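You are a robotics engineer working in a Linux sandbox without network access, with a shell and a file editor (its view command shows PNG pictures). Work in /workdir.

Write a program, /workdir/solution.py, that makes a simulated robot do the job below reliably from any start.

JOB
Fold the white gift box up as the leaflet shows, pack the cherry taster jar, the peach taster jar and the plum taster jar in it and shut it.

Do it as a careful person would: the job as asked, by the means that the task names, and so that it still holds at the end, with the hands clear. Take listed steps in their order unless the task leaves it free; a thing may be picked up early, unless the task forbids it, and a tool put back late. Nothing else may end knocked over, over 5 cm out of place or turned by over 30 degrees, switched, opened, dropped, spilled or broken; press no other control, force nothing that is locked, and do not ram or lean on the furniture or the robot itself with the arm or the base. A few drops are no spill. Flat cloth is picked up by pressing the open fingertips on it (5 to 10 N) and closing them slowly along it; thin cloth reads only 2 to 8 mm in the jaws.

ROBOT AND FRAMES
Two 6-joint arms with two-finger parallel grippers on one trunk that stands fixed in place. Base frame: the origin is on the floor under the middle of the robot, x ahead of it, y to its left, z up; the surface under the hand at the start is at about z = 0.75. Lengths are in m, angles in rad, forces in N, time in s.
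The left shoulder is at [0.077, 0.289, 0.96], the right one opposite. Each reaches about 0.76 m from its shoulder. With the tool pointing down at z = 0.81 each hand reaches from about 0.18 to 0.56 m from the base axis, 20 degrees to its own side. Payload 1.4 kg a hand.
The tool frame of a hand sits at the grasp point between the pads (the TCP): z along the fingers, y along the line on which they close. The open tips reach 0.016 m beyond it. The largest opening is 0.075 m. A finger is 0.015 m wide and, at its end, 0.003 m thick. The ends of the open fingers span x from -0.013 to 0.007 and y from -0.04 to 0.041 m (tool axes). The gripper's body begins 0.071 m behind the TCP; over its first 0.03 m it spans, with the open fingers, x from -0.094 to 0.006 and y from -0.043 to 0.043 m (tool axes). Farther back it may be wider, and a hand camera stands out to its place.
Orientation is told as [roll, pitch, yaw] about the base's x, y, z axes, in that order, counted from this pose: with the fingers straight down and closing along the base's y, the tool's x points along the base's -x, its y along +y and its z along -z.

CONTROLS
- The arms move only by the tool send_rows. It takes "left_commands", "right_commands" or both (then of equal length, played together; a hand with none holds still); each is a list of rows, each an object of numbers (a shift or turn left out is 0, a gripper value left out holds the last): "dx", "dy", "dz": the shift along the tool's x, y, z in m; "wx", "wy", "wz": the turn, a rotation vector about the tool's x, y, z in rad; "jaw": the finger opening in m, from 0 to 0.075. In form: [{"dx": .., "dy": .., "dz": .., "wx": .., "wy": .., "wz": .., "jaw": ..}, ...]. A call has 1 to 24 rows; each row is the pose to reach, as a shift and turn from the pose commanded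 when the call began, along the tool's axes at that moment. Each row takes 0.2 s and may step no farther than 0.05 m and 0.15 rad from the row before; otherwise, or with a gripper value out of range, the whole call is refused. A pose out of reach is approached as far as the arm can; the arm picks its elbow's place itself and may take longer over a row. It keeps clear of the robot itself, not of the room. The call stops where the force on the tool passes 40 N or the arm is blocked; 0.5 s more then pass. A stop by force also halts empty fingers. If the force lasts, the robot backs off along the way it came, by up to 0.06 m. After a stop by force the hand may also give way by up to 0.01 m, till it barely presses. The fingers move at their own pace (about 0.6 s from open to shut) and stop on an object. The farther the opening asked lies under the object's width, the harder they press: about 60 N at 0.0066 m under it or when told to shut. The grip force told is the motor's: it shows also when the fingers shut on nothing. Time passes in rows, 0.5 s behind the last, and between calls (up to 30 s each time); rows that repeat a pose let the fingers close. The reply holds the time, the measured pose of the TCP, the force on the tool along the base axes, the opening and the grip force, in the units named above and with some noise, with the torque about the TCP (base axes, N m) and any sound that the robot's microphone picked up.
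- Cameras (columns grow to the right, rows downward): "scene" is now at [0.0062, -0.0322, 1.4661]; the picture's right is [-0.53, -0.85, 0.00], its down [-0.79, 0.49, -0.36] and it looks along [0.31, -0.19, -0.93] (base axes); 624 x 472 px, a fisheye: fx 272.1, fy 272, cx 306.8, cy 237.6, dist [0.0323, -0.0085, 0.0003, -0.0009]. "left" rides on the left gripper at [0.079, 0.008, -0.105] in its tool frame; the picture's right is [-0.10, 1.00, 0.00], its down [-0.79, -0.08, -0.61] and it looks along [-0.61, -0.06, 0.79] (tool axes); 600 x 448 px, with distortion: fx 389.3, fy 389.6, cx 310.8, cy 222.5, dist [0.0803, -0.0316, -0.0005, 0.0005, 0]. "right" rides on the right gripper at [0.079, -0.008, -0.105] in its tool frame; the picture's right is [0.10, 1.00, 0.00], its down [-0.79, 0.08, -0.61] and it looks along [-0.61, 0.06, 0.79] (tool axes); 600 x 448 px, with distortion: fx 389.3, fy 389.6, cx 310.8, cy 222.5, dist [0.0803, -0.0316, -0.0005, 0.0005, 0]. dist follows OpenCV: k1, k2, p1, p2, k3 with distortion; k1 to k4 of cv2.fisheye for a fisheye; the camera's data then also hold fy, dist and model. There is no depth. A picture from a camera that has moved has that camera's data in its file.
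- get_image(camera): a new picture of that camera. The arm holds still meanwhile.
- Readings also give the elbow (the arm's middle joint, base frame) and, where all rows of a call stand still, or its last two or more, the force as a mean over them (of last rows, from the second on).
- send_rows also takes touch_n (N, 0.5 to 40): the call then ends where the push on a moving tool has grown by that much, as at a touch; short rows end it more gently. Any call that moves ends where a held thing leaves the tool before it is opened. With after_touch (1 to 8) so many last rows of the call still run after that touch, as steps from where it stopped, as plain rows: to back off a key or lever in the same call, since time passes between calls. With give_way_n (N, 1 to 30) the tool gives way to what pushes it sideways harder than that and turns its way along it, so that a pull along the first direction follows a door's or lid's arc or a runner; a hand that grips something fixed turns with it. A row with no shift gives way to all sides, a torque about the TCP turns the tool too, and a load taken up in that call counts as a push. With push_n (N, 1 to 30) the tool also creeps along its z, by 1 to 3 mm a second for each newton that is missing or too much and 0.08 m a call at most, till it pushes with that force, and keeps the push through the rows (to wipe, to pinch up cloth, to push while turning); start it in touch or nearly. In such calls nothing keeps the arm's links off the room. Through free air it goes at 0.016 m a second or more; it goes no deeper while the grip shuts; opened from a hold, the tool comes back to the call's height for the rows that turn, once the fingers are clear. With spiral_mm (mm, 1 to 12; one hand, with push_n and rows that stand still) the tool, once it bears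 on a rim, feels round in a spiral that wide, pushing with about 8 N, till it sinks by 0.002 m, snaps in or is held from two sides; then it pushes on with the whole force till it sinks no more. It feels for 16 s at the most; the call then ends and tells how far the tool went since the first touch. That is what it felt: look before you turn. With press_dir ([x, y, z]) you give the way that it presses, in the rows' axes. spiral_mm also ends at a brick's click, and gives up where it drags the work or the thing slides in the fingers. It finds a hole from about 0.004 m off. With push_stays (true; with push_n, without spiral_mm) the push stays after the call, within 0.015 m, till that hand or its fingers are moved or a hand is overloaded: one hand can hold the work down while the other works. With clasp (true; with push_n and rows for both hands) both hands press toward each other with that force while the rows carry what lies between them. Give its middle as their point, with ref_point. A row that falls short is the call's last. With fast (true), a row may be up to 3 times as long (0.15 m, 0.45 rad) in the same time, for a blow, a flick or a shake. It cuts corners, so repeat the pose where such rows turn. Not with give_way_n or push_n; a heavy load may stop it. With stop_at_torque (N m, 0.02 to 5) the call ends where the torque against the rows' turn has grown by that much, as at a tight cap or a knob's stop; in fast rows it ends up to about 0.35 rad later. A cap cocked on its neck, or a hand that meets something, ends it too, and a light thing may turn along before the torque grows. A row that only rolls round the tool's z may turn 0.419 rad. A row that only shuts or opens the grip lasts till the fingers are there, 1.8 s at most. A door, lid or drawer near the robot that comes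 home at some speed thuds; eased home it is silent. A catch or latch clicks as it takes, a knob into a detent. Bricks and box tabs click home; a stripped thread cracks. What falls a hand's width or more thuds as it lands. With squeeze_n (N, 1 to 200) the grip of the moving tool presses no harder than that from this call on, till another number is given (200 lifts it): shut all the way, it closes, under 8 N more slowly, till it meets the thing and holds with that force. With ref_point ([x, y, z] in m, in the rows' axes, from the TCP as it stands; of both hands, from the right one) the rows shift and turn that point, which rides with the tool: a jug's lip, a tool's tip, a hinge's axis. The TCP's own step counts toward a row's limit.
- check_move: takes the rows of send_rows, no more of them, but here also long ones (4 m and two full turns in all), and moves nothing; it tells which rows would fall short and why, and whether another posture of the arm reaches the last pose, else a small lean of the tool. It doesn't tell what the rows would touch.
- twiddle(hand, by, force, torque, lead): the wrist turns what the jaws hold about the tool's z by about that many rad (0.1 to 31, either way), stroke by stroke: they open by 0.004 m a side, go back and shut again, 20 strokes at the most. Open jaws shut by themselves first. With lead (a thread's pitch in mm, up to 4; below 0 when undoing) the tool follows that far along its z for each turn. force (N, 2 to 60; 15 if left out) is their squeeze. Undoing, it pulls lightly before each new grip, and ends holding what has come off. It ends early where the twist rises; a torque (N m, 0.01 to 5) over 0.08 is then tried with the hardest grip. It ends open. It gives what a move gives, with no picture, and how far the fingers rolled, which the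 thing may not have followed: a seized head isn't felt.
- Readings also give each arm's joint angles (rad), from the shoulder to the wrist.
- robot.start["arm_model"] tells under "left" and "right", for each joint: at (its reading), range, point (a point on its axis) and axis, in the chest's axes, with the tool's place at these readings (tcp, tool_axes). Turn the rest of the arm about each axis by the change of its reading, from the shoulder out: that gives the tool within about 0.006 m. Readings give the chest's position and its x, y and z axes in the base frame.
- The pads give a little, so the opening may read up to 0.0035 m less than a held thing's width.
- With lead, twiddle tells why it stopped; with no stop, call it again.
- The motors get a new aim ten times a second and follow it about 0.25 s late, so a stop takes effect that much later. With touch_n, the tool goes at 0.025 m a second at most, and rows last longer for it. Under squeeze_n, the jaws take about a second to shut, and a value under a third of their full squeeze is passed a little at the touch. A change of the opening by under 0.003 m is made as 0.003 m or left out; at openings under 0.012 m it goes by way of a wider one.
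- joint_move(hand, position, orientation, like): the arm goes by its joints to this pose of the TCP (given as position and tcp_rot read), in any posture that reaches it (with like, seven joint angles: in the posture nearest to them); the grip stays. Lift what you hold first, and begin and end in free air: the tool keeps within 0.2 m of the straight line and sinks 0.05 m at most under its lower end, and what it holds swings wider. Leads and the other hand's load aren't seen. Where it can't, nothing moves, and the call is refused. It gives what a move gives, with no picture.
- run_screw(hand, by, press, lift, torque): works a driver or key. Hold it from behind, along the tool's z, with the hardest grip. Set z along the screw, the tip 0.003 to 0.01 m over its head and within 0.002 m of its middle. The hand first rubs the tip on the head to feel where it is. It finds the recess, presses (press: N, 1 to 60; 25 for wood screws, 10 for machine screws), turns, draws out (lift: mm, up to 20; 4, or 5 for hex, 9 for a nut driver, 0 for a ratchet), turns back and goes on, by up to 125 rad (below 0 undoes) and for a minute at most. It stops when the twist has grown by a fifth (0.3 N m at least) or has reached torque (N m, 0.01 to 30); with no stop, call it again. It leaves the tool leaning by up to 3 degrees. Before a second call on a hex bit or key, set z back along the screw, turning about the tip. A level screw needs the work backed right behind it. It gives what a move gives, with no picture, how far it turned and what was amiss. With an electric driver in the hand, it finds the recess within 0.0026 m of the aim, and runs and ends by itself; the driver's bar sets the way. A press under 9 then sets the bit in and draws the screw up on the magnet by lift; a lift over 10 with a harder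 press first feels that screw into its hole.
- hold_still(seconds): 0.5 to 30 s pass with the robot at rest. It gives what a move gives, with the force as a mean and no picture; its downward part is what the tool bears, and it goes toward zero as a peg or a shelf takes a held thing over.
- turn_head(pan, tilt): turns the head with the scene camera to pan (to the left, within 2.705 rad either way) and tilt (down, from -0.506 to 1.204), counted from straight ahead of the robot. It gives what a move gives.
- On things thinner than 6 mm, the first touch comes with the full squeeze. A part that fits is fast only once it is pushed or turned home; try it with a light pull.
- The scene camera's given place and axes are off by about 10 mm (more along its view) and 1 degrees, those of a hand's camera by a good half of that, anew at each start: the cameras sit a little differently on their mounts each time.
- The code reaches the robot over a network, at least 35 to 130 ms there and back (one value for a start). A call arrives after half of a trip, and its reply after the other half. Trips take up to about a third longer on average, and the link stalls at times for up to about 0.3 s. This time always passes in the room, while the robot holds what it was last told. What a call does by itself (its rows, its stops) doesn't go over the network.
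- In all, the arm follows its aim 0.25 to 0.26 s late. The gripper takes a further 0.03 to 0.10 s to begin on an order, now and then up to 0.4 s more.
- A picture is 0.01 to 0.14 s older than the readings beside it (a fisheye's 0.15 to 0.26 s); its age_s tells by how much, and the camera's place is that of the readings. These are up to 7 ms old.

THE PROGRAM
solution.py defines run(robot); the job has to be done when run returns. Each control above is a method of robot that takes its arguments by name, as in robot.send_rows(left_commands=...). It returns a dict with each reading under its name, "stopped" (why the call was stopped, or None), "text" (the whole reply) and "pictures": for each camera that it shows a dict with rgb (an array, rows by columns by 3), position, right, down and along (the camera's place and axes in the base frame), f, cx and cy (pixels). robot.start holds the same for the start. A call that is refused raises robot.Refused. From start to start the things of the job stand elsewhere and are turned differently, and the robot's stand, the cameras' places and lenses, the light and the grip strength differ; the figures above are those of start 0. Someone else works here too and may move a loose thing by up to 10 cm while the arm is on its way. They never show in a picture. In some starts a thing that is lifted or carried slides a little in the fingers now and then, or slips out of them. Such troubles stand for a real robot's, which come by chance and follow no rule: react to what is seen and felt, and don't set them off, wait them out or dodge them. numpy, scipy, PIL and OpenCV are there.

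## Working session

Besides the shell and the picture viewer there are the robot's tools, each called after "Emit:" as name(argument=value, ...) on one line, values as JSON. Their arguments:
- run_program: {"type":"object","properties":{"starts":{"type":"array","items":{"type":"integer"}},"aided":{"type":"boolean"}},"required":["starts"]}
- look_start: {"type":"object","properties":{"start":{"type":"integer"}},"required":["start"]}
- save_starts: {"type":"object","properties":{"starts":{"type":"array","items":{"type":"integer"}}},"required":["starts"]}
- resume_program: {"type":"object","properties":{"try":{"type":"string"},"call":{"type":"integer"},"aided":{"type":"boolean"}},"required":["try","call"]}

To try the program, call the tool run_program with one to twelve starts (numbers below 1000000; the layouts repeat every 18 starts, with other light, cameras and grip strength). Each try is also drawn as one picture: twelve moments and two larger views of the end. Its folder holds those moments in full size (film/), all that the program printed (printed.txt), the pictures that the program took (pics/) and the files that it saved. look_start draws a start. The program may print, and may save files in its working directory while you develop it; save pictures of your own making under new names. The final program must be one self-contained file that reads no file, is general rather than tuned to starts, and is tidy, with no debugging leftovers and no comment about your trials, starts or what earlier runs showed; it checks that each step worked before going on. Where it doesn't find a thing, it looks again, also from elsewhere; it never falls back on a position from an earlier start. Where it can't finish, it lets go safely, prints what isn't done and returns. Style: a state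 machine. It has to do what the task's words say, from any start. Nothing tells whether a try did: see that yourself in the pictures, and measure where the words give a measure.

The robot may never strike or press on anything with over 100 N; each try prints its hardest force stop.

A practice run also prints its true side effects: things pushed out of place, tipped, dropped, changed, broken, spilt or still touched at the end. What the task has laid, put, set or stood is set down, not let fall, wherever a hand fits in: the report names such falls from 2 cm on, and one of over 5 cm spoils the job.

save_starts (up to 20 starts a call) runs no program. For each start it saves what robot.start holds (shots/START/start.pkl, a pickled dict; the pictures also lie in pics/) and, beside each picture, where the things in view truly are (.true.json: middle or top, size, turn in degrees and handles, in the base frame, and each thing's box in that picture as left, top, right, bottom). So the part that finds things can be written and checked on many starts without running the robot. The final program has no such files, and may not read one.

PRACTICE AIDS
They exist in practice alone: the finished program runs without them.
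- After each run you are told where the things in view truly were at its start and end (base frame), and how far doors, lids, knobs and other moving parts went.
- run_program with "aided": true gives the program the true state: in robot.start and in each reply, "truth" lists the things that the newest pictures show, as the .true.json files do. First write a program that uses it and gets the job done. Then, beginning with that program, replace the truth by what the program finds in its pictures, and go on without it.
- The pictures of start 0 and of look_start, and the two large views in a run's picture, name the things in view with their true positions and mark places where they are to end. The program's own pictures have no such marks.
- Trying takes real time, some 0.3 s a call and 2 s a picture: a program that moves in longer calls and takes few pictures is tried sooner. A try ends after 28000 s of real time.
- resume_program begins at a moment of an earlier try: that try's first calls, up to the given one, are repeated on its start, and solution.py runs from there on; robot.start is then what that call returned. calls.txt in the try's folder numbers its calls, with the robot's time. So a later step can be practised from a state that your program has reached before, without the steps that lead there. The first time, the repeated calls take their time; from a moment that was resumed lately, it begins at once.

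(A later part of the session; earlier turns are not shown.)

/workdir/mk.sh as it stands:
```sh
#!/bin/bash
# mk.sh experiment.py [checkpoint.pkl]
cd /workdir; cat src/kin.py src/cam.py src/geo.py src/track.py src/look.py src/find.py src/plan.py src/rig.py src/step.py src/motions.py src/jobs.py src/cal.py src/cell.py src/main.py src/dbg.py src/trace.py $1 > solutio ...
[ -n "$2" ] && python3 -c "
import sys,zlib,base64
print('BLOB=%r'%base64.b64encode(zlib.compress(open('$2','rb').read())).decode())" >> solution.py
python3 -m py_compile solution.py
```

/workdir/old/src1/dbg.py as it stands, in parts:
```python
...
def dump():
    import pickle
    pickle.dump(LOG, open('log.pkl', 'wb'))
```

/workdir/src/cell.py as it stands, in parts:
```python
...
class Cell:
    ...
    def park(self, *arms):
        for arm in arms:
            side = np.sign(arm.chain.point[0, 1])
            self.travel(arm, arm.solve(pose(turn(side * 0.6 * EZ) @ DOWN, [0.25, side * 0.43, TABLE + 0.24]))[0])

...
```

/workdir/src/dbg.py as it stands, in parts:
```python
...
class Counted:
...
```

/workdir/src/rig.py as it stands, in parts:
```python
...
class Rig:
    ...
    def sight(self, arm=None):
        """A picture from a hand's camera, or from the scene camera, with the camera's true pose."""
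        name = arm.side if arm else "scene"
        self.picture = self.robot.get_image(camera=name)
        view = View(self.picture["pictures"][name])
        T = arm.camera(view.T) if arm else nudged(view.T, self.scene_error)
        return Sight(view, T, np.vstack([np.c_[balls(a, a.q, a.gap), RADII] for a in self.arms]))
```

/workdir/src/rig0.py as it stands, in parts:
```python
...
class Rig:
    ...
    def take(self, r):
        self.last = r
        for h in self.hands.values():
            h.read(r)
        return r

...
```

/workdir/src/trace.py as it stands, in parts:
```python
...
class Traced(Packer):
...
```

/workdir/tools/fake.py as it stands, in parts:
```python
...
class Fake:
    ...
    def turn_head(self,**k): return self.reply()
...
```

View /workdir/runs/076_start31/film.png

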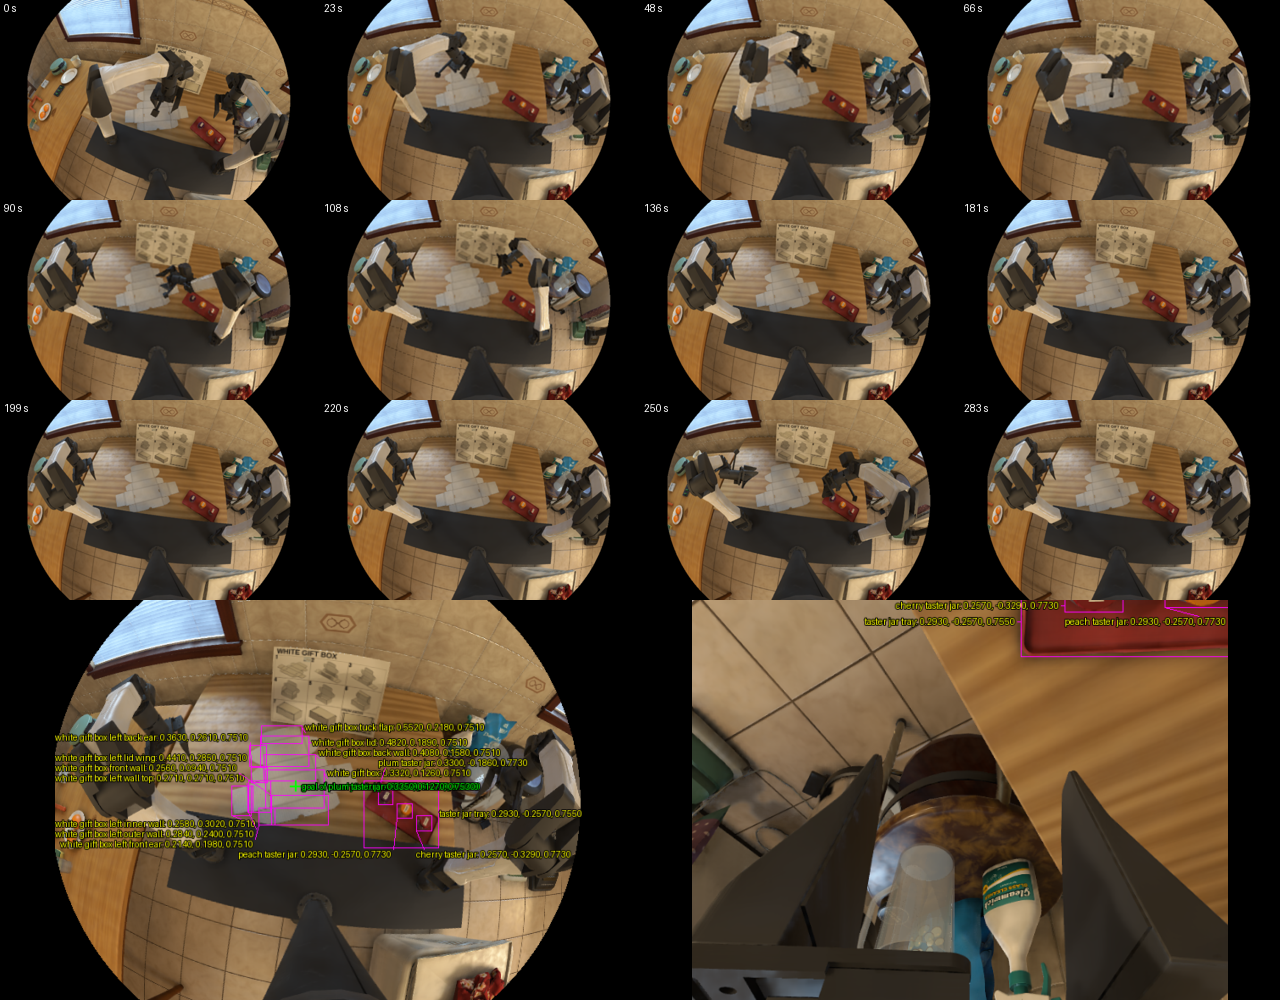

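```bash
cd /workdir; cat > exp/e47.py <<'E'
def run(robot):
    c = Traced(Counted(robot))
    c.rig.take(c.rig.robot.turn_head(pan=0.15, tilt=1.2))
    c.park(*c.arms[::-1])
    s = c.rig.sight()
    pickle.dump(dict(view=dict(s.view.__dict__), T=s.T, hidden=s.hidden > 0, truth=c.rig.picture.get('truth')), open('survey.pkl', 'wb'))
E
./mk.sh exp/e47.py; cat src/dbg.py | head -60
```

```text
np.set_printoptions(precision=3, suppress=True, linewidth=220)
SHORT = {'front wall': 'front', 'back wall': 'back', 'lid': 'lid', 'tuck flap': 'tuck'}
for _s, _l in (('left', -1), ('right', 1)):
    for _a, _b in (('front ear', 'front ear'), ('back ear', 'back ear'), ('outer wall', 'outer'), ('wall top', 'top'), ('inner wall', 'inner'), ('lid wing', 'wing')):
        SHORT[_s + ' ' + _a] = (_b, _l)
TRUE = {}


def short(name):
    if isinstance(name, str):
        return {'front': 'F', 'back': 'B', 'lid': 'L', 'tuck': 'TK'}.get(name, name)
    return 'lr'[name[1] > 0] + {'front ear': 'fe', 'back ear': 'be', 'outer': 'O', 'top': 'T', 'inner': 'I', 'wing': 'W'}[name[0]]


def truth(r):
    cur = {}
    tr = r.get('truth') or []
    for t in (tr['things'] if isinstance(tr, dict) else tr):
        n = t['name'].replace('white gift box', '').strip()
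        cur[SHORT.get(n, n or 'box')] = t
    TRUE.update(cur)
    return cur


def true_box():
    b = TRUE['box']
    return Box(on_table(b['centre'][0], b['centre'][1], b['yaw'] * DEG), [TRUE.get(p.name, {'now': 0})['now'] * DEG for p in PANELS])


def state_text(r):
    cur = truth(r)
    b = cur.get('box')
    s = ' '.join('%s=%d' % (short(k), round(cur[k]['now'])) for k in SHORT.values() if k in cur and abs(cur[k]['now']) > 2.4)
    return s + (' (%d %d y%d t%d)' % (*np.round(np.array(b['centre'][:2]) * 1000), b['yaw'], b['tilt']) if b else '')


def box_text(box):
    s = ' '.join('%s=%d' % (short(p.name), round(box[p.name])) for p in PANELS[1:] if abs(box[p.name]) > 1.4)
    return s + ' box(%.3f %.3f %.3f y%d t%d)' % (*box.T[:3, 3], round(heading(box.T) / DEG), round(np.arccos(min(box.T[2, 2], 1)) / DEG))


def note(rig, tag, arm=None, B=None):
    r = rig.reply
    s = ''
    if arm is not None:
        Bi = np.eye(4) if B is None else inv(B)
        s = '%s %d,%d,%d F %d,%d,%d g%d' % (arm.side[0], *np.round(apply(Bi @ arm.tool, TIP) * 1000), *np.round(Bi[:3, :3] @ arm.push()), round(arm.gap * 1000))
        s += ' ft%d/%d' % (norm(np.array(r['left_ft_force'])), norm(np.array(r['right_ft_force'])))
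    print('%d %s %s | %s' % (r['clock'], tag, s, state_text(r)))


VERBOSE = True
import pickle, base64, zlib, time


class Counted:
    def __init__(self, robot, start=None, n=0):
        self.robot, self.n, self.start, self.Refused = robot, n, start or robot.start, robot.Refused
```

Emit:
run_program(starts=[36,37,38,39,40,41,42,43,44,45,46,47], aided=true)

```text
start 36: the program ran to its end; ended at 6 s after 4 calls; force stops 0; side effects: none; picture: runs/078_start36/film.png
truly, at the start (base frame, m): white gift box middle [0.439, 0.144, 0.751], turned 48.0 degrees; cherry taster jar middle [0.357, -0.165, 0.773], turned -96.0 degrees; white gift box inside top [0.437, 0.146, 0.753], turned 48.0 degrees; peach taster jar middle [0.437, -0.173, 0.773], turned -96.0 degrees; plum taster jar middle [0.517, -0.181, 0.773], turned -96.0 degrees; white gift box left back ear middle [0.304, 0.114, 0.751], turned to 0.0 degrees (shut 90.0, open 0.0); white gift box left lid wing middle [0.249, 0.175, 0.751], turned to 0.0 degrees (shut 90.0, open 0.0); white gift box back wall middle [0.378, 0.199, 0.751], turned to -0.0 degrees (shut 90.0, open 0.0); taster jar tray middle [0.437, -0.173, 0.755], turned -96.0 degrees; white gift box left outer wall middle [0.357, 0.051, 0.751], turned to -0.0 degrees (shut 90.0, open 0.0); white gift box left inner wall middle [0.312, 0.002, 0.751], turned to -0.0 degrees (shut 90.0, open 0.0); white gift box lid middle [0.319, 0.252, 0.751], turned to -0.0 degrees (shut 90.0, open 0.0); white gift box left wall top middle [0.334, 0.026, 0.751], turned to -0.0 degrees (shut 90.0, open 0.0); white gift box left front ear middle [0.424, 0.006, 0.751], turned to -0.0 degrees (shut 90.0, open 0.0); white gift box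 tuck flap middle [0.262, 0.303, 0.751], turned to -0.0 degrees (shut 90.0, open 0.0); white gift box front wall middle [0.5, 0.089, 0.751], turned to 0.0 degrees (shut 90.0, open 0.0)
truly, at the end (base frame, m): white gift box middle [0.439, 0.144, 0.751], turned 48.0 degrees; cherry taster jar middle [0.357, -0.165, 0.773], turned -96.0 degrees; white gift box inside top [0.437, 0.146, 0.753], turned 48.0 degrees; peach taster jar middle [0.437, -0.173, 0.773], turned -96.0 degrees; plum taster jar middle [0.517, -0.181, 0.773], turned -96.0 degrees; white gift box tuck flap middle [0.262, 0.303, 0.751], turned to -0.0 degrees (shut 90.0, open 0.0); white gift box right lid wing middle [0.388, 0.33, 0.751], turned to 0.0 degrees (shut 90.0, open 0.0); white gift box lid middle [0.319, 0.252, 0.751], turned to -0.0 degrees (shut 90.0, open 0.0); white gift box right back ear middle [0.455, 0.281, 0.751], turned to 0.0 degrees (shut 90.0, open 0.0); white gift box left lid wing middle [0.249, 0.175, 0.751], turned to 0.0 degrees (shut 90.0, open 0.0); white gift box back wall middle [0.378, 0.199, 0.751], turned to -0.0 degrees (shut 90.0, open 0.0); taster jar tray middle [0.437, -0.173, 0.755], turned -96.0 degrees; white gift box left back ear middle [0.304, 0.114, 0.751], turned to 0.0 degrees (shut 90.0, open 0.0); white gift box right outer wall middle [0.522, 0.236, 0.751], turned to -0.0 degrees (shut 90.0, open 0.0); white gift box right wall top middle [0.545, 0.261, 0.751], turned to -0.0 degrees (shut 90.0, open 0.0); white gift box right inner wall middle [0.567, 0.286, 0.751], turned to -0.0 degrees (shut 90.0, open 0.0)
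truly, parts that move: white gift box left back ear turns from 90 (shut) to 0 (open) degrees: 0 at the start, 0 to 0 on the way, 0 at the end; white gift box left lid wing turns from 90 (shut) to 0 (open) degrees: 0 at the start, 0 to 0 on the way, 0 at the end; white gift box back wall turns from 90 (shut) to 0 (open) degrees: -0 at the start, -0 to -0 on the way, -0 at the end; white gift box left outer wall turns from 90 (shut) to 0 (open) degrees: -0 at the start, -0 to -0 on the way, -0 at the end; white gift box left inner wall turns from 90 (shut) to 0 (open) degrees: -0 at the start, -0 to -0 on the way, -0 at the end; white gift box lid turns from 90 (shut) to 0 (open) degrees: -0 at the start, -0 to -0 on the way, -0 at the end; white gift box left wall top turns from 90 (shut) to 0 (open) degrees: -0 at the start, -0 to -0 on the way, -0 at the end; white gift box left front ear turns from 90 (shut) to 0 (open) degrees: -0 at the start, -0 to -0 on the way, -0 at the end

start 37: the program ran to its end; ended at 7 s after 4 calls; force stops 0; side effects: none; picture: runs/078_start37/film.png
truly, at the start (base frame, m): white gift box middle [0.388, 0.21, 0.751], turned -102.0 degrees; cherry taster jar middle [0.422, -0.252, 0.773], turned 51.0 degrees; white gift box inside top [0.392, 0.209, 0.753], turned -102.0 degrees; peach taster jar middle [0.359, -0.202, 0.773], turned 51.0 degrees; plum taster jar middle [0.297, -0.152, 0.773], turned 51.0 degrees; taster jar tray middle [0.359, -0.202, 0.755], turned 51.0 degrees; white gift box right inner wall middle [0.349, 0.023, 0.751], turned to -0.0 degrees (shut 90.0, open 0.0); white gift box right front ear middle [0.286, 0.116, 0.751], turned to -0.0 degrees (shut 90.0, open 0.0);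 white gift box right outer wall middle [0.363, 0.088, 0.751], turned to -0.0 degrees (shut 90.0, open 0.0); white gift box right wall top middle [0.356, 0.055, 0.751], turned to -0.0 degrees (shut 90.0, open 0.0); white gift box front wall middle [0.308, 0.226, 0.751], turned to 0.0 degrees (shut 90.0, open 0.0); white gift box right back ear middle [0.444, 0.083, 0.751], turned to 0.0 degrees (shut 90.0, open 0.0); white gift box back wall middle [0.468, 0.193, 0.751], turned to -0.0 degrees (shut 90.0, open 0.0); white gift box left front ear middle [0.332, 0.336, 0.751], turned to -0.0 degrees (shut 90.0, open 0.0); white gift box left outer wall middle [0.413, 0.331, 0.751], turned to -0.0 degrees (shut 90.0, open 0.0); white gift box right lid wing middle [0.526, 0.075, 0.751], turned to 0.0 degrees (shut 90.0, open 0.0)
truly, at the end (base frame, m): white gift box middle [0.388, 0.21, 0.751], turned -102.0 degrees; cherry taster jar middle [0.422, -0.252, 0.773], turned 51.0 degrees; white gift box inside top [0.392, 0.209, 0.753], turned -102.0 degrees; peach taster jar middle [0.359, -0.202, 0.773], turned 51.0 degrees; plum taster jar middle [0.297, -0.152, 0.773], turned 51.0 degrees; white gift box left front ear middle [0.332, 0.336, 0.751], turned to -0.0 degrees (shut 90.0, open 0.0); white gift box left inner wall middle [0.426, 0.396, 0.751], turned to -0.0 degrees (shut 90.0, open 0.0); white gift box left wall top middle [0.42, 0.364, 0.751], turned to -0.0 degrees (shut 90.0, open 0.0); white gift box left outer wall middle [0.413, 0.331, 0.751], turned to -0.0 degrees (shut 90.0, open 0.0); white gift box front wall middle [0.308, 0.226, 0.751], turned to 0.0 degrees (shut 90.0, open 0.0); taster jar tray middle [0.359, -0.202, 0.755], turned 51.0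 degrees; white gift box left back ear middle [0.489, 0.303, 0.751], turned to 0.0 degrees (shut 90.0, open 0.0); white gift box right front ear middle [0.286, 0.116, 0.751], turned to -0.0 degrees (shut 90.0, open 0.0); white gift box back wall middle [0.468, 0.193, 0.751], turned to -0.0 degrees (shut 90.0, open 0.0); white gift box left lid wing middle [0.568, 0.279, 0.751], turned to 0.0 degrees (shut 90.0, open 0.0); white gift box right outer wall middle [0.363, 0.088, 0.751], turned to -0.0 degrees (shut 90.0, open 0.0)
truly, parts that move: white gift box right inner wall turns from 90 (shut) to 0 (open) degrees: -0 at the start, -0 to -0 on the way, -0 at the end; white gift box right front ear turns from 90 (shut) to 0 (open) degrees: -0 at the start, -0 to -0 on the way, -0 at the end; white gift box right outer wall turns from 90 (shut) to 0 (open) degrees: -0 at the start, -0 to -0 on the way, -0 at the end; white gift box right wall top turns from 90 (shut) to 0 (open) degrees: -0 at the start, -0 to -0 on the way, -0 at the end; white gift box front wall turns from 90 (shut) to 0 (open) degrees: 0 at the start, 0 to 0 on the way, 0 at the end; white gift box right back ear turns from 90 (shut) to 0 (open) degrees: 0 at the start, 0 to 0 on the way, 0 at the end; white gift box back wall turns from 90 (shut) to 0 (open) degrees: -0 at the start, -0 to -0 on the way, -0 at the end; white gift box left front ear turns from 90 (shut) to 0 (open) degrees: -0 at the start, -0 to -0 on the way, -0 at the end

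start 38: the program ran to its end; ended at 6 s after 4 calls; force stops 0; side effects: none; picture: runs/078_start38/film.png
truly, at the start (base frame, m): white gift box middle [0.389, 0.171, 0.751], turned -64.0 degrees; cherry taster jar middle [0.385, -0.25, 0.773], turned -68.0 degrees; white gift box inside top [0.393, 0.173, 0.753], turned -64.0 degrees; peach taster jar middle [0.459, -0.22, 0.773], turned -68.0 degrees; plum taster jar middle [0.533, -0.189, 0.773], turned -68.0 degrees; white gift box front wall middle [0.315, 0.136, 0.751], turned to 0.0 degrees (shut 90.0, open 0.0); white gift box right front ear middle [0.365, 0.035, 0.751], turned to -0.0 degrees (shut 90.0, open 0.0); taster jar tray middle [0.459, -0.22, 0.755], turned -68.0 degrees; white gift box left front ear middle [0.267, 0.238, 0.751], turned to -0.0 degrees (shut 90.0, open 0.0); white gift box right outer wall middle [0.443, 0.06, 0.751], turned to -0.0 degrees (shut 90.0, open 0.0); white gift box left outer wall middle [0.335, 0.283, 0.751], turned to -0.0 degrees (shut 90.0, open 0.0); white gift box back wall middle [0.463, 0.207, 0.751], turned to -0.0 degrees (shut 90.0, open 0.0); white gift box right wall top middle [0.458, 0.029, 0.751], turned to -0.0 degrees (shut 90.0, open 0.0); white gift box left wall top middle [0.32, 0.313, 0.751], turned to -0.0 degrees (shut 90.0, open 0.0); white gift box right back ear middle [0.51, 0.105, 0.751], turned to 0.0 degrees (shut 90.0, open 0.0); white gift box right inner wall middle [0.472, 0.0, 0.751], turned to -0.0 degrees (shut 90.0, open 0.0)
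truly, at the end (base frame, m): white gift box middle [0.389, 0.171, 0.751], turned -64.0 degrees; cherry taster jar middle [0.385, -0.25, 0.773], turned -68.0 degrees; white gift box inside top [0.393, 0.173, 0.753], turned -64.0 degrees; peach taster jar middle [0.459, -0.22, 0.773], turned -68.0 degrees; plum taster jar middle [0.533, -0.189, 0.773], turned -68.0 degrees; white gift box left inner wall middle [0.306, 0.343, 0.751], turned to -0.0 degrees (shut 90.0, open 0.0); white gift box left wall top middle [0.32, 0.313, 0.751], turned to -0.0 degrees (shut 90.0, open 0.0); white gift box left outer wall middle [0.335, 0.283, 0.751], turned to -0.0 degrees (shut 90.0, open 0.0); white gift box left front ear middle [0.267, 0.238, 0.751], turned to -0.0 degrees (shut 90.0, open 0.0); white gift box left back ear middle [0.412, 0.308, 0.751], turned to 0.0 degrees (shut 90.0, open 0.0); white gift box left lid wing middle [0.49, 0.336, 0.751], turned to 0.0 degrees (shut 90.0, open 0.0); white gift box front wall middle [0.315, 0.136, 0.751], turned to 0.0 degrees (shut 90.0, open 0.0); white gift box back wall middle [0.463, 0.207, 0.751], turned to -0.0 degrees (shut 90.0, open 0.0); taster jar tray middle [0.459, -0.22, 0.755], turned -68.0 degrees; white gift box lid middle [0.535, 0.242, 0.751], turned to -0.0 degrees (shut 90.0, open 0.0); white gift box tuck flap middle [0.604, 0.275, 0.751], turned to -0.0 degrees (shut 90.0, open 0.0)
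truly, parts that move: white gift box front wall turns from 90 (shut) to 0 (open) degrees: 0 at the start, 0 to 0 on the way, 0 at the end; white gift box right front ear turns from 90 (shut) to 0 (open) degrees: -0 at the start, -0 to -0 on the way, -0 at the end; white gift box left front ear turns from 90 (shut) to 0 (open) degrees: -0 at the start, -0 to -0 on the way, -0 at the end; white gift box right outer wall turns from 90 (shut) to 0 (open) degrees: -0 at the start, -0 to -0 on the way, -0 at the end; white gift box left outer wall turns from 90 (shut) to 0 (open) degrees: -0 at the start, -0 to -0 on the way, -0 at the end; white gift box back wall turns from 90 (shut) to 0 (open) degrees: -0 at the start, -0 to -0 on the way, -0 at the end; white gift box right wall top turns from 90 (shut) to 0 (open) degrees: -0 at the start, -0 to -0 on the way, -0 at the end; white gift box left wall top turns from 90 (shut) to 0 (open) degrees: -0 at the start, -0 to -0 on the way, -0 at the end

start 39: the program ran to its end; ended at 6 s after 4 calls; force stops 0; side effects: none; picture: runs/078_start39/film.png
truly, at the start (base frame, m): white gift box middle [0.393, 0.142, 0.751], turned -56.0 degrees; cherry taster jar middle [0.543, -0.19, 0.773], turned 86.0 degrees; white gift box inside top [0.396, 0.145, 0.753], turned -56.0 degrees; peach taster jar middle [0.463, -0.185, 0.773], turned 86.0 degrees; plum taster jar middle [0.383, -0.18, 0.773], turned 86.0 degrees; white gift box front wall middle [0.325, 0.097, 0.751], turned to 0.0 degrees (shut 90.0, open 0.0); white gift box left front ear middle [0.263, 0.19, 0.751], turned to -0.0 degrees (shut 90.0, open 0.0); white gift box left outer wall middle [0.324, 0.245, 0.751], turned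 to -0.0 degrees (shut 90.0, open 0.0); white gift box left wall top middle [0.305, 0.273, 0.751], turned to -0.0 degrees (shut 90.0, open 0.0); white gift box right front ear middle [0.389, 0.004, 0.751], turned to -0.0 degrees (shut 90.0, open 0.0); white gift box back wall middle [0.461, 0.188, 0.751], turned to -0.0 degrees (shut 90.0, open 0.0); white gift box left inner wall middle [0.286, 0.3, 0.751], turned to -0.0 degrees (shut 90.0, open 0.0); white gift box left back ear middle [0.397, 0.281, 0.751], turned to 0.0 degrees (shut 90.0, open 0.0); white gift box right outer wall middle [0.462, 0.04, 0.751], turned to -0.0 degrees (shut 90.0, open 0.0); white gift box right wall top middle [0.481, 0.012, 0.751], turned to -0.0 degrees (shut 90.0, open 0.0); white gift box right back ear middle [0.523, 0.094, 0.751], turned to 0.0 degrees (shut 90.0, open 0.0)
truly, at the end (base frame, m): white gift box middle [0.393, 0.142, 0.751], turned -56.0 degrees; cherry taster jar middle [0.543, -0.19, 0.773], turned 86.0 degrees; white gift box inside top [0.396, 0.145, 0.753], turned -56.0 degrees; peach taster jar middle [0.463, -0.185, 0.773], turned 86.0 degrees; plum taster jar middle [0.383, -0.18, 0.773], turned 86.0 degrees; white gift box left inner wall middle [0.286, 0.3, 0.751], turned to -0.0 degrees (shut 90.0, open 0.0); white gift box left wall top middle [0.305, 0.273, 0.751], turned to -0.0 degrees (shut 90.0, open 0.0); white gift box left outer wall middle [0.324, 0.245, 0.751], turned to -0.0 degrees (shut 90.0, open 0.0); white gift box left back ear middle [0.397, 0.281, 0.751], turned to 0.0 degrees (shut 90.0, open 0.0); white gift box left lid wing middle [0.469, 0.32, 0.751], turned to 0.0 degrees (shut 90.0, open 0.0); white gift box left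 front ear middle [0.263, 0.19, 0.751], turned to -0.0 degrees (shut 90.0, open 0.0); white gift box back wall middle [0.461, 0.188, 0.751], turned to -0.0 degrees (shut 90.0, open 0.0); taster jar tray middle [0.463, -0.185, 0.755], turned 86.0 degrees; white gift box lid middle [0.528, 0.233, 0.751], turned to -0.0 degrees (shut 90.0, open 0.0); white gift box front wall middle [0.325, 0.097, 0.751], turned to 0.0 degrees (shut 90.0, open 0.0); white gift box tuck flap middle [0.591, 0.276, 0.751], turned to -0.0 degrees (shut 90.0, open 0.0)
truly, parts that move: white gift box front wall turns from 90 (shut) to 0 (open) degrees: 0 at the start, 0 to 0 on the way, 0 at the end; white gift box left front ear turns from 90 (shut) to 0 (open) degrees: -0 at the start, -0 to -0 on the way, -0 at the end; white gift box left outer wall turns from 90 (shut) to 0 (open) degrees: -0 at the start, -0 to -0 on the way, -0 at the end; white gift box left wall top turns from 90 (shut) to 0 (open) degrees: -0 at the start, -0 to -0 on the way, -0 at the end; white gift box right front ear turns from 90 (shut) to 0 (open) degrees: -0 at the start, -0 to -0 on the way, -0 at the end; white gift box back wall turns from 90 (shut) to 0 (open) degrees: -0 at the start, -0 to -0 on the way, -0 at the end; white gift box left inner wall turns from 90 (shut) to 0 (open) degrees: -0 at the start, -0 to -0 on the way, -0 at the end; white gift box left back ear turns from 90 (shut) to 0 (open) degrees: 0 at the start, 0 to 0 on the way, 0 at the end

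start 40: the program ran to its end; ended at 6 s after 4 calls; force stops 0; side effects: none; picture: runs/078_start40/film.png
truly, at the start (base frame, m): white gift box middle [0.408, 0.2, 0.751], turned -83.0 degrees; cherry taster jar middle [0.442, -0.189, 0.773], turned 154.0 degrees; white gift box inside top [0.412, 0.201, 0.753], turned -83.0 degrees; peach taster jar middle [0.408, -0.261, 0.773], turned 154.0 degrees; plum taster jar middle [0.373, -0.333, 0.773], turned 154.0 degrees; white gift box right front ear middle [0.342, 0.079, 0.751], turned to -0.0 degrees (shut 90.0, open 0.0); white gift box front wall middle [0.327, 0.19, 0.751], turned to 0.0 degrees (shut 90.0, open 0.0); white gift box right outer wall middle [0.423, 0.077, 0.751], turned to -0.0 degrees (shut 90.0, open 0.0); white gift box right wall top middle [0.427, 0.044, 0.751], turned to -0.0 degrees (shut 90.0, open 0.0); white gift box right inner wall middle [0.431, 0.011, 0.751], turned to -0.0 degrees (shut 90.0, open 0.0); white gift box right back ear middle [0.502, 0.099, 0.751], turned to 0.0 degrees (shut 90.0, open 0.0); white gift box back wall middle [0.49, 0.21, 0.751], turned to -0.0 degrees (shut 90.0, open 0.0); white gift box left front ear middle [0.314, 0.302, 0.751], turned to -0.0 degrees (shut 90.0, open 0.0); white gift box left outer wall middle [0.393, 0.323, 0.751], turned to -0.0 degrees (shut 90.0, open 0.0); white gift box right lid wing middle [0.582, 0.117, 0.751], turned to 0.0 degrees (shut 90.0, open 0.0); white gift box left wall top middle [0.389, 0.357, 0.751], turned to -0.0 degrees (shut 90.0, open 0.0)
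truly, at the end (base frame, m): white gift box middle [0.408, 0.2, 0.751], turned -83.0 degrees; cherry taster jar middle [0.442, -0.189, 0.773], turned 154.0 degrees; white gift box inside top [0.412, 0.201, 0.753], turned -83.0 degrees; peach taster jar middle [0.408, -0.261, 0.773], turned 154.0 degrees; plum taster jar middle [0.373, -0.333, 0.773], turned 154.0 degrees; white gift box left inner wall middle [0.385, 0.39, 0.751], turned to -0.0 degrees (shut 90.0, open 0.0); white gift box left front ear middle [0.314, 0.302, 0.751], turned to -0.0 degrees (shut 90.0, open 0.0); white gift box left wall top middle [0.389, 0.357, 0.751], turned to -0.0 degrees (shut 90.0, open 0.0); white gift box left outer wall middle [0.393, 0.323, 0.751], turned to -0.0 degrees (shut 90.0, open 0.0); taster jar tray middle [0.408, -0.261, 0.755], turned 154.0 degrees; white gift box left back ear middle [0.474, 0.322, 0.751], turned to 0.0 degrees (shut 90.0, open 0.0); white gift box front wall middle [0.327, 0.19, 0.751], turned to 0.0 degrees (shut 90.0, open 0.0); white gift box left lid wing middle [0.557, 0.324, 0.751], turned to 0.0 degrees (shut 90.0, open 0.0); white gift box back wall middle [0.49, 0.21, 0.751], turned to -0.0 degrees (shut 90.0, open 0.0); white gift box right front ear middle [0.342, 0.079, 0.751], turned to -0.0 degrees (shut 90.0, open 0.0); white gift box lid middle [0.569, 0.22, 0.751], turned to -0.0 degrees (shut 90.0, open 0.0)
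truly, parts that move: white gift box right front ear turns from 90 (shut) to 0 (open) degrees: -0 at the start, -0 to -0 on the way, -0 at the end; white gift box front wall turns from 90 (shut) to 0 (open) degrees: 0 at the start, 0 to 0 on the way, 0 at the end; white gift box right outer wall turns from 90 (shut) to 0 (open) degrees: -0 at the start, -0 to -0 on the way, -0 at the end; white gift box right wall top turns from 90 (shut) to 0 (open) degrees: -0 at the start, -0 to -0 on the way, -0 at the end; white gift box right inner wall turns from 90 (shut) to 0 (open) degrees: -0 at the start, -0 to -0 on the way, -0 at the end; white gift box right back ear turns from 90 (shut) to 0 (open) degrees: 0 at the start, 0 to 0 on the way, 0 at the end; white gift box back wall turns from 90 (shut) to 0 (open) degrees: -0 at the start, -0 to -0 on the way, -0 at the end; white gift box left front ear turns from 90 (shut) to 0 (open) degrees: -0 at the start, -0 to -0 on the way, -0 at the end

start 41: the program ran to its end; ended at 6 s after 4 calls; force stops 0; side effects: none; picture: runs/078_start41/film.png
truly, at the start (base frame, m): white gift box middle [0.33, 0.211, 0.751], turned -83.0 degrees; cherry taster jar middle [0.422, -0.318, 0.773], turned -15.0 degrees; white gift box inside top [0.334, 0.212, 0.753], turned -83.0 degrees; peach taster jar middle [0.443, -0.24, 0.773], turned -15.0 degrees; plum taster jar middle [0.464, -0.163, 0.773], turned -15.0 degrees; white gift box front wall middle [0.249, 0.202, 0.751], turned to 0.0 degrees (shut 90.0, open 0.0); white gift box right front ear middle [0.263, 0.091, 0.751], turned to -0.0 degrees (shut 90.0, open 0.0); white gift box right outer wall middle [0.344, 0.088, 0.751],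 turned to -0.0 degrees (shut 90.0, open 0.0); white gift box right wall top middle [0.348, 0.055, 0.751], turned to -0.0 degrees (shut 90.0, open 0.0); white gift box right back ear middle [0.423, 0.109, 0.751], turned to 0.0 degrees (shut 90.0, open 0.0); white gift box back wall middle [0.412, 0.221, 0.751], turned to -0.0 degrees (shut 90.0, open 0.0); white gift box right inner wall middle [0.352, 0.022, 0.751], turned to -0.0 degrees (shut 90.0, open 0.0); white gift box left front ear middle [0.238, 0.314, 0.751], turned to -0.0 degrees (shut 90.0, open 0.0); white gift box left outer wall middle [0.316, 0.335, 0.751], turned to -0.0 degrees (shut 90.0, open 0.0); white gift box left back ear middle [0.398, 0.332, 0.751], turned to 0.0 degrees (shut 90.0, open 0.0); white gift box right lid wing middle [0.504, 0.126, 0.751], turned to 0.0 degrees (shut 90.0, open 0.0)
truly, at the end (base frame, m): white gift box middle [0.33, 0.211, 0.751], turned -83.0 degrees; cherry taster jar middle [0.422, -0.318, 0.773], turned -15.0 degrees; white gift box inside top [0.334, 0.212, 0.753], turned -83.0 degrees; peach taster jar middle [0.443, -0.24, 0.773], turned -15.0 degrees; plum taster jar middle [0.464, -0.163, 0.773], turned -15.0 degrees; white gift box left inner wall middle [0.309, 0.401, 0.751], turned to -0.0 degrees (shut 90.0, open 0.0); white gift box left wall top middle [0.312, 0.368, 0.751], turned to -0.0 degrees (shut 90.0, open 0.0); white gift box left outer wall middle [0.316, 0.335, 0.751], turned to -0.0 degrees (shut 90.0, open 0.0); white gift box left front ear middle [0.238, 0.314, 0.751], turned to -0.0 degrees (shut 90.0, open 0.0); white gift box left back ear middle [0.398, 0.332, 0.751], turned to 0.0 degrees (shut 90.0, open 0.0); white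 gift box front wall middle [0.249, 0.202, 0.751], turned to 0.0 degrees (shut 90.0, open 0.0); white gift box left lid wing middle [0.48, 0.333, 0.751], turned to 0.0 degrees (shut 90.0, open 0.0); white gift box back wall middle [0.412, 0.221, 0.751], turned to -0.0 degrees (shut 90.0, open 0.0); taster jar tray middle [0.443, -0.24, 0.755], turned -15.0 degrees; white gift box lid middle [0.492, 0.23, 0.751], turned to -0.0 degrees (shut 90.0, open 0.0); white gift box right front ear middle [0.263, 0.091, 0.751], turned to -0.0 degrees (shut 90.0, open 0.0)
truly, parts that move: white gift box front wall turns from 90 (shut) to 0 (open) degrees: 0 at the start, 0 to 0 on the way, 0 at the end; white gift box right front ear turns from 90 (shut) to 0 (open) degrees: -0 at the start, -0 to -0 on the way, -0 at the end; white gift box right outer wall turns from 90 (shut) to 0 (open) degrees: -0 at the start, -0 to -0 on the way, -0 at the end; white gift box right wall top turns from 90 (shut) to 0 (open) degrees: -0 at the start, -0 to -0 on the way, -0 at the end; white gift box right back ear turns from 90 (shut) to 0 (open) degrees: 0 at the start, 0 to 0 on the way, 0 at the end; white gift box back wall turns from 90 (shut) to 0 (open) degrees: -0 at the start, -0 to -0 on the way, -0 at the end; white gift box right inner wall turns from 90 (shut) to 0 (open) degrees: -0 at the start, -0 to -0 on the way, -0 at the end; white gift box left front ear turns from 90 (shut) to 0 (open) degrees: -0 at the start, -0 to -0 on the way, -0 at the end

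start 42: the program ran to its end; ended at 6 s after 4 calls; force stops 0; side effects: none; picture: runs/078_start42/film.png
truly, at the start (base frame, m): white gift box middle [0.406, 0.162, 0.751], turned -138.0 degrees; cherry taster jar middle [0.336, -0.274, 0.773], turned -104.0 degrees; white gift box inside top [0.408, 0.159, 0.753], turned -138.0 degrees; peach taster jar middle [0.414, -0.293, 0.773], turned -104.0 degrees; plum taster jar middle [0.491, -0.312, 0.773], turned -104.0 degrees; taster jar tray middle [0.414, -0.293, 0.755], turned -104.0 degrees; white gift box right wall top middle [0.288, 0.056, 0.751], turned to -0.0 degrees (shut 90.0, open 0.0); white gift box right inner wall middle [0.264, 0.034, 0.751], turned to -0.0 degrees (shut 90.0, open 0.0); white gift box right outer wall middle [0.314, 0.079, 0.751], turned to -0.0 degrees (shut 90.0, open 0.0); white gift box right front ear middle [0.268, 0.146, 0.751], turned to -0.0 degrees (shut 90.0, open 0.0); white gift box right back ear middle [0.376, 0.027, 0.751], turned to 0.0 degrees (shut 90.0, open 0.0); white gift box right lid wing middle [0.437, -0.029, 0.751], turned to 0.0 degrees (shut 90.0, open 0.0); white gift box front wall middle [0.351, 0.223, 0.751], turned to 0.0 degrees (shut 90.0, open 0.0); white gift box back wall middle [0.461, 0.101, 0.751], turned to -0.0 degrees (shut 90.0, open 0.0); white gift box lid middle [0.515, 0.041, 0.751], turned to -0.0 degrees (shut 90.0, open 0.0); white gift box tuck flap middle [0.566, -0.016, 0.751], turned to -0.0 degrees (shut 90.0, open 0.0)
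truly, at the end (base frame, m): white gift box middle [0.406, 0.162, 0.751], turned -138.0 degrees; cherry taster jar middle [0.336, -0.274, 0.773], turned -104.0 degrees; white gift box inside top [0.408, 0.159, 0.753], turned -138.0 degrees; peach taster jar middle [0.414, -0.293, 0.773], turned -104.0 degrees; plum taster jar middle [0.491, -0.312, 0.773], turned -104.0 degrees; taster jar tray middle [0.414, -0.293, 0.755], turned -104.0 degrees; white gift box left front ear middle [0.435, 0.297, 0.751], turned to -0.0 degrees (shut 90.0, open 0.0); white gift box front wall middle [0.351, 0.223, 0.751], turned to 0.0 degrees (shut 90.0, open 0.0); white gift box right front ear middle [0.268, 0.146, 0.751], turned to -0.0 degrees (shut 90.0, open 0.0); white gift box left outer wall middle [0.498, 0.245, 0.751], turned to -0.0 degrees (shut 90.0, open 0.0); white gift box left wall top middle [0.523, 0.268, 0.751], turned to -0.0 degrees (shut 90.0, open 0.0); white gift box left inner wall middle [0.547, 0.29, 0.751], turned to -0.0 degrees (shut 90.0, open 0.0); white gift box right outer wall middle [0.314, 0.079, 0.751], turned to -0.0 degrees (shut 90.0, open 0.0); white gift box right wall top middle [0.288, 0.056, 0.751], turned to -0.0 degrees (shut 90.0, open 0.0)
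truly, parts that move: white gift box right wall top turns from 90 (shut) to 0 (open) degrees: -0 at the start, -0 to -0 on the way, -0 at the end; white gift box right inner wall turns from 90 (shut) to 0 (open) degrees: -0 at the start, -0 to -0 on the way, -0 at the end; white gift box right outer wall turns from 90 (shut) to 0 (open) degrees: -0 at the start, -0 to -0 on the way, -0 at the end; white gift box right front ear turns from 90 (shut) to 0 (open) degrees: -0 at the start, -0 to -0 on the way, -0 at the end; white gift box right back ear turns from 90 (shut) to 0 (open) degrees: 0 at the start, 0 to 0 on the way, 0 at the end; white gift box right lid wing turns from 90 (shut) to 0 (open) degrees: 0 at the start, 0 to 0 on the way, 0 at the end; white gift box front wall turns from 90 (shut) to 0 (open) degrees: 0 at the start, 0 to 0 on the way, 0 at the end; white gift box back wall turns from 90 (shut) to 0 (open) degrees: -0 at the start, -0 to -0 on the way, -0 at the end

start 43: the program ran to its end; ended at 6 s after 4 calls; force stops 0; side effects: none; picture: runs/078_start43/film.png
truly, at the start (base frame, m): white gift box middle [0.417, 0.014, 0.751], turned -27.0 degrees; cherry taster jar middle [0.608, -0.286, 0.773], turned 62.0 degrees; white gift box inside top [0.419, 0.018, 0.753], turned -27.0 degrees; peach taster jar middle [0.537, -0.249, 0.773], turned 62.0 degrees; plum taster jar middle [0.466, -0.211, 0.773], turned 62.0 degrees; white gift box left outer wall middle [0.307, 0.071, 0.751], turned to -0.0 degrees (shut 90.0, open 0.0); white gift box left wall top middle [0.277, 0.087, 0.751], turned to -0.0 degrees (shut 90.0, open 0.0); white gift box left back ear middle [0.354, 0.137, 0.751], turned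 to 0.0 degrees (shut 90.0, open 0.0); white gift box left inner wall middle [0.248, 0.102, 0.751], turned to -0.0 degrees (shut 90.0, open 0.0); white gift box left front ear middle [0.28, -0.006, 0.751], turned to -0.0 degrees (shut 90.0, open 0.0); white gift box back wall middle [0.455, 0.087, 0.751], turned to -0.0 degrees (shut 90.0, open 0.0); white gift box left lid wing middle [0.399, 0.207, 0.751], turned to 0.0 degrees (shut 90.0, open 0.0); white gift box front wall middle [0.38, -0.058, 0.751], turned to 0.0 degrees (shut 90.0, open 0.0); white gift box lid middle [0.492, 0.159, 0.751], turned to -0.0 degrees (shut 90.0, open 0.0); white gift box right back ear middle [0.554, 0.034, 0.751], turned to 0.0 degrees (shut 90.0, open 0.0); white gift box tuck flap middle [0.527, 0.227, 0.751], turned to -0.0 degrees (shut 90.0, open 0.0)
truly, at the end (base frame, m): white gift box middle [0.417, 0.014, 0.751], turned -27.0 degrees; cherry taster jar middle [0.608, -0.286, 0.773], turned 62.0 degrees; white gift box inside top [0.419, 0.018, 0.753], turned -27.0 degrees; peach taster jar middle [0.537, -0.249, 0.773], turned 62.0 degrees; plum taster jar middle [0.466, -0.211, 0.773], turned 62.0 degrees; white gift box left lid wing middle [0.399, 0.207, 0.751], turned to 0.0 degrees (shut 90.0, open 0.0); white gift box left back ear middle [0.354, 0.137, 0.751], turned to 0.0 degrees (shut 90.0, open 0.0); white gift box left inner wall middle [0.248, 0.102, 0.751], turned to -0.0 degrees (shut 90.0, open 0.0); taster jar tray middle [0.537, -0.249, 0.755], turned 62.0 degrees; white gift box tuck flap middle [0.527, 0.227, 0.751], turned to -0.0 degrees (shut 90.0, open 0.0); white gift box left wall top middle [0.277, 0.087, 0.751], turned to -0.0 degrees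 (shut 90.0, open 0.0); white gift box lid middle [0.492, 0.159, 0.751], turned to -0.0 degrees (shut 90.0, open 0.0); white gift box left outer wall middle [0.307, 0.071, 0.751], turned to -0.0 degrees (shut 90.0, open 0.0)
truly, parts that move: white gift box left outer wall turns from 90 (shut) to 0 (open) degrees: -0 at the start, -0 to -0 on the way, -0 at the end; white gift box left wall top turns from 90 (shut) to 0 (open) degrees: -0 at the start, -0 to -0 on the way, -0 at the end; white gift box left back ear turns from 90 (shut) to 0 (open) degrees: 0 at the start, 0 to 0 on the way, 0 at the end; white gift box left inner wall turns from 90 (shut) to 0 (open) degrees: -0 at the start, -0 to -0 on the way, -0 at the end; white gift box left front ear turns from 90 (shut) to 0 (open) degrees: -0 at the start, -0 to -0 on the way, -0 at the end; white gift box back wall turns from 90 (shut) to 0 (open) degrees: -0 at the start, -0 to -0 on the way, -0 at the end; white gift box left lid wing turns from 90 (shut) to 0 (open) degrees: 0 at the start, 0 to 0 on the way, 0 at the end; white gift box front wall turns from 90 (shut) to 0 (open) degrees: 0 at the start, 0 to 0 on the way, 0 at the end

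start 44: the program ran to its end; ended at 5 s after 4 calls; force stops 0; side effects: none; picture: runs/078_start44/film.png
truly, at the start (base frame, m): white gift box middle [0.363, 0.217, 0.751], turned -66.0 degrees; cherry taster jar middle [0.473, -0.068, 0.773], turned -140.0 degrees; white gift box inside top [0.367, 0.218, 0.753], turned -66.0 degrees; peach taster jar middle [0.524, -0.129, 0.773], turned -140.0 degrees; plum taster jar middle [0.575, -0.191, 0.773], turned -140.0 degrees; white gift box right front ear middle [0.335, 0.081, 0.751], turned to -0.0 degrees (shut 90.0, open 0.0); white gift box front wall middle [0.288, 0.184, 0.751], turned to 0.0 degrees (shut 90.0, open 0.0); white gift box right outer wall middle [0.413, 0.103, 0.751], turned to -0.0 degrees (shut 90.0, open 0.0); white gift box right wall top middle [0.427, 0.072, 0.751], turned to -0.0 degrees (shut 90.0, open 0.0); white gift box right inner wall middle [0.44, 0.042, 0.751], turned to -0.0 degrees (shut 90.0, open 0.0); white gift box left front ear middle [0.244, 0.287, 0.751], turned to -0.0 degrees (shut 90.0, open 0.0); white gift box right back ear middle [0.482, 0.146, 0.751], turned to 0.0 degrees (shut 90.0, open 0.0); white gift box back wall middle [0.438, 0.25, 0.751], turned to -0.0 degrees (shut 90.0, open 0.0); white gift box left outer wall middle [0.313, 0.33, 0.751], turned to -0.0 degrees (shut 90.0, open 0.0); white gift box left wall top middle [0.299, 0.361, 0.751], turned to -0.0 degrees (shut 90.0, open 0.0); white gift box left back ear middle [0.391, 0.352, 0.751], turned to 0.0 degrees (shut 90.0, open 0.0)
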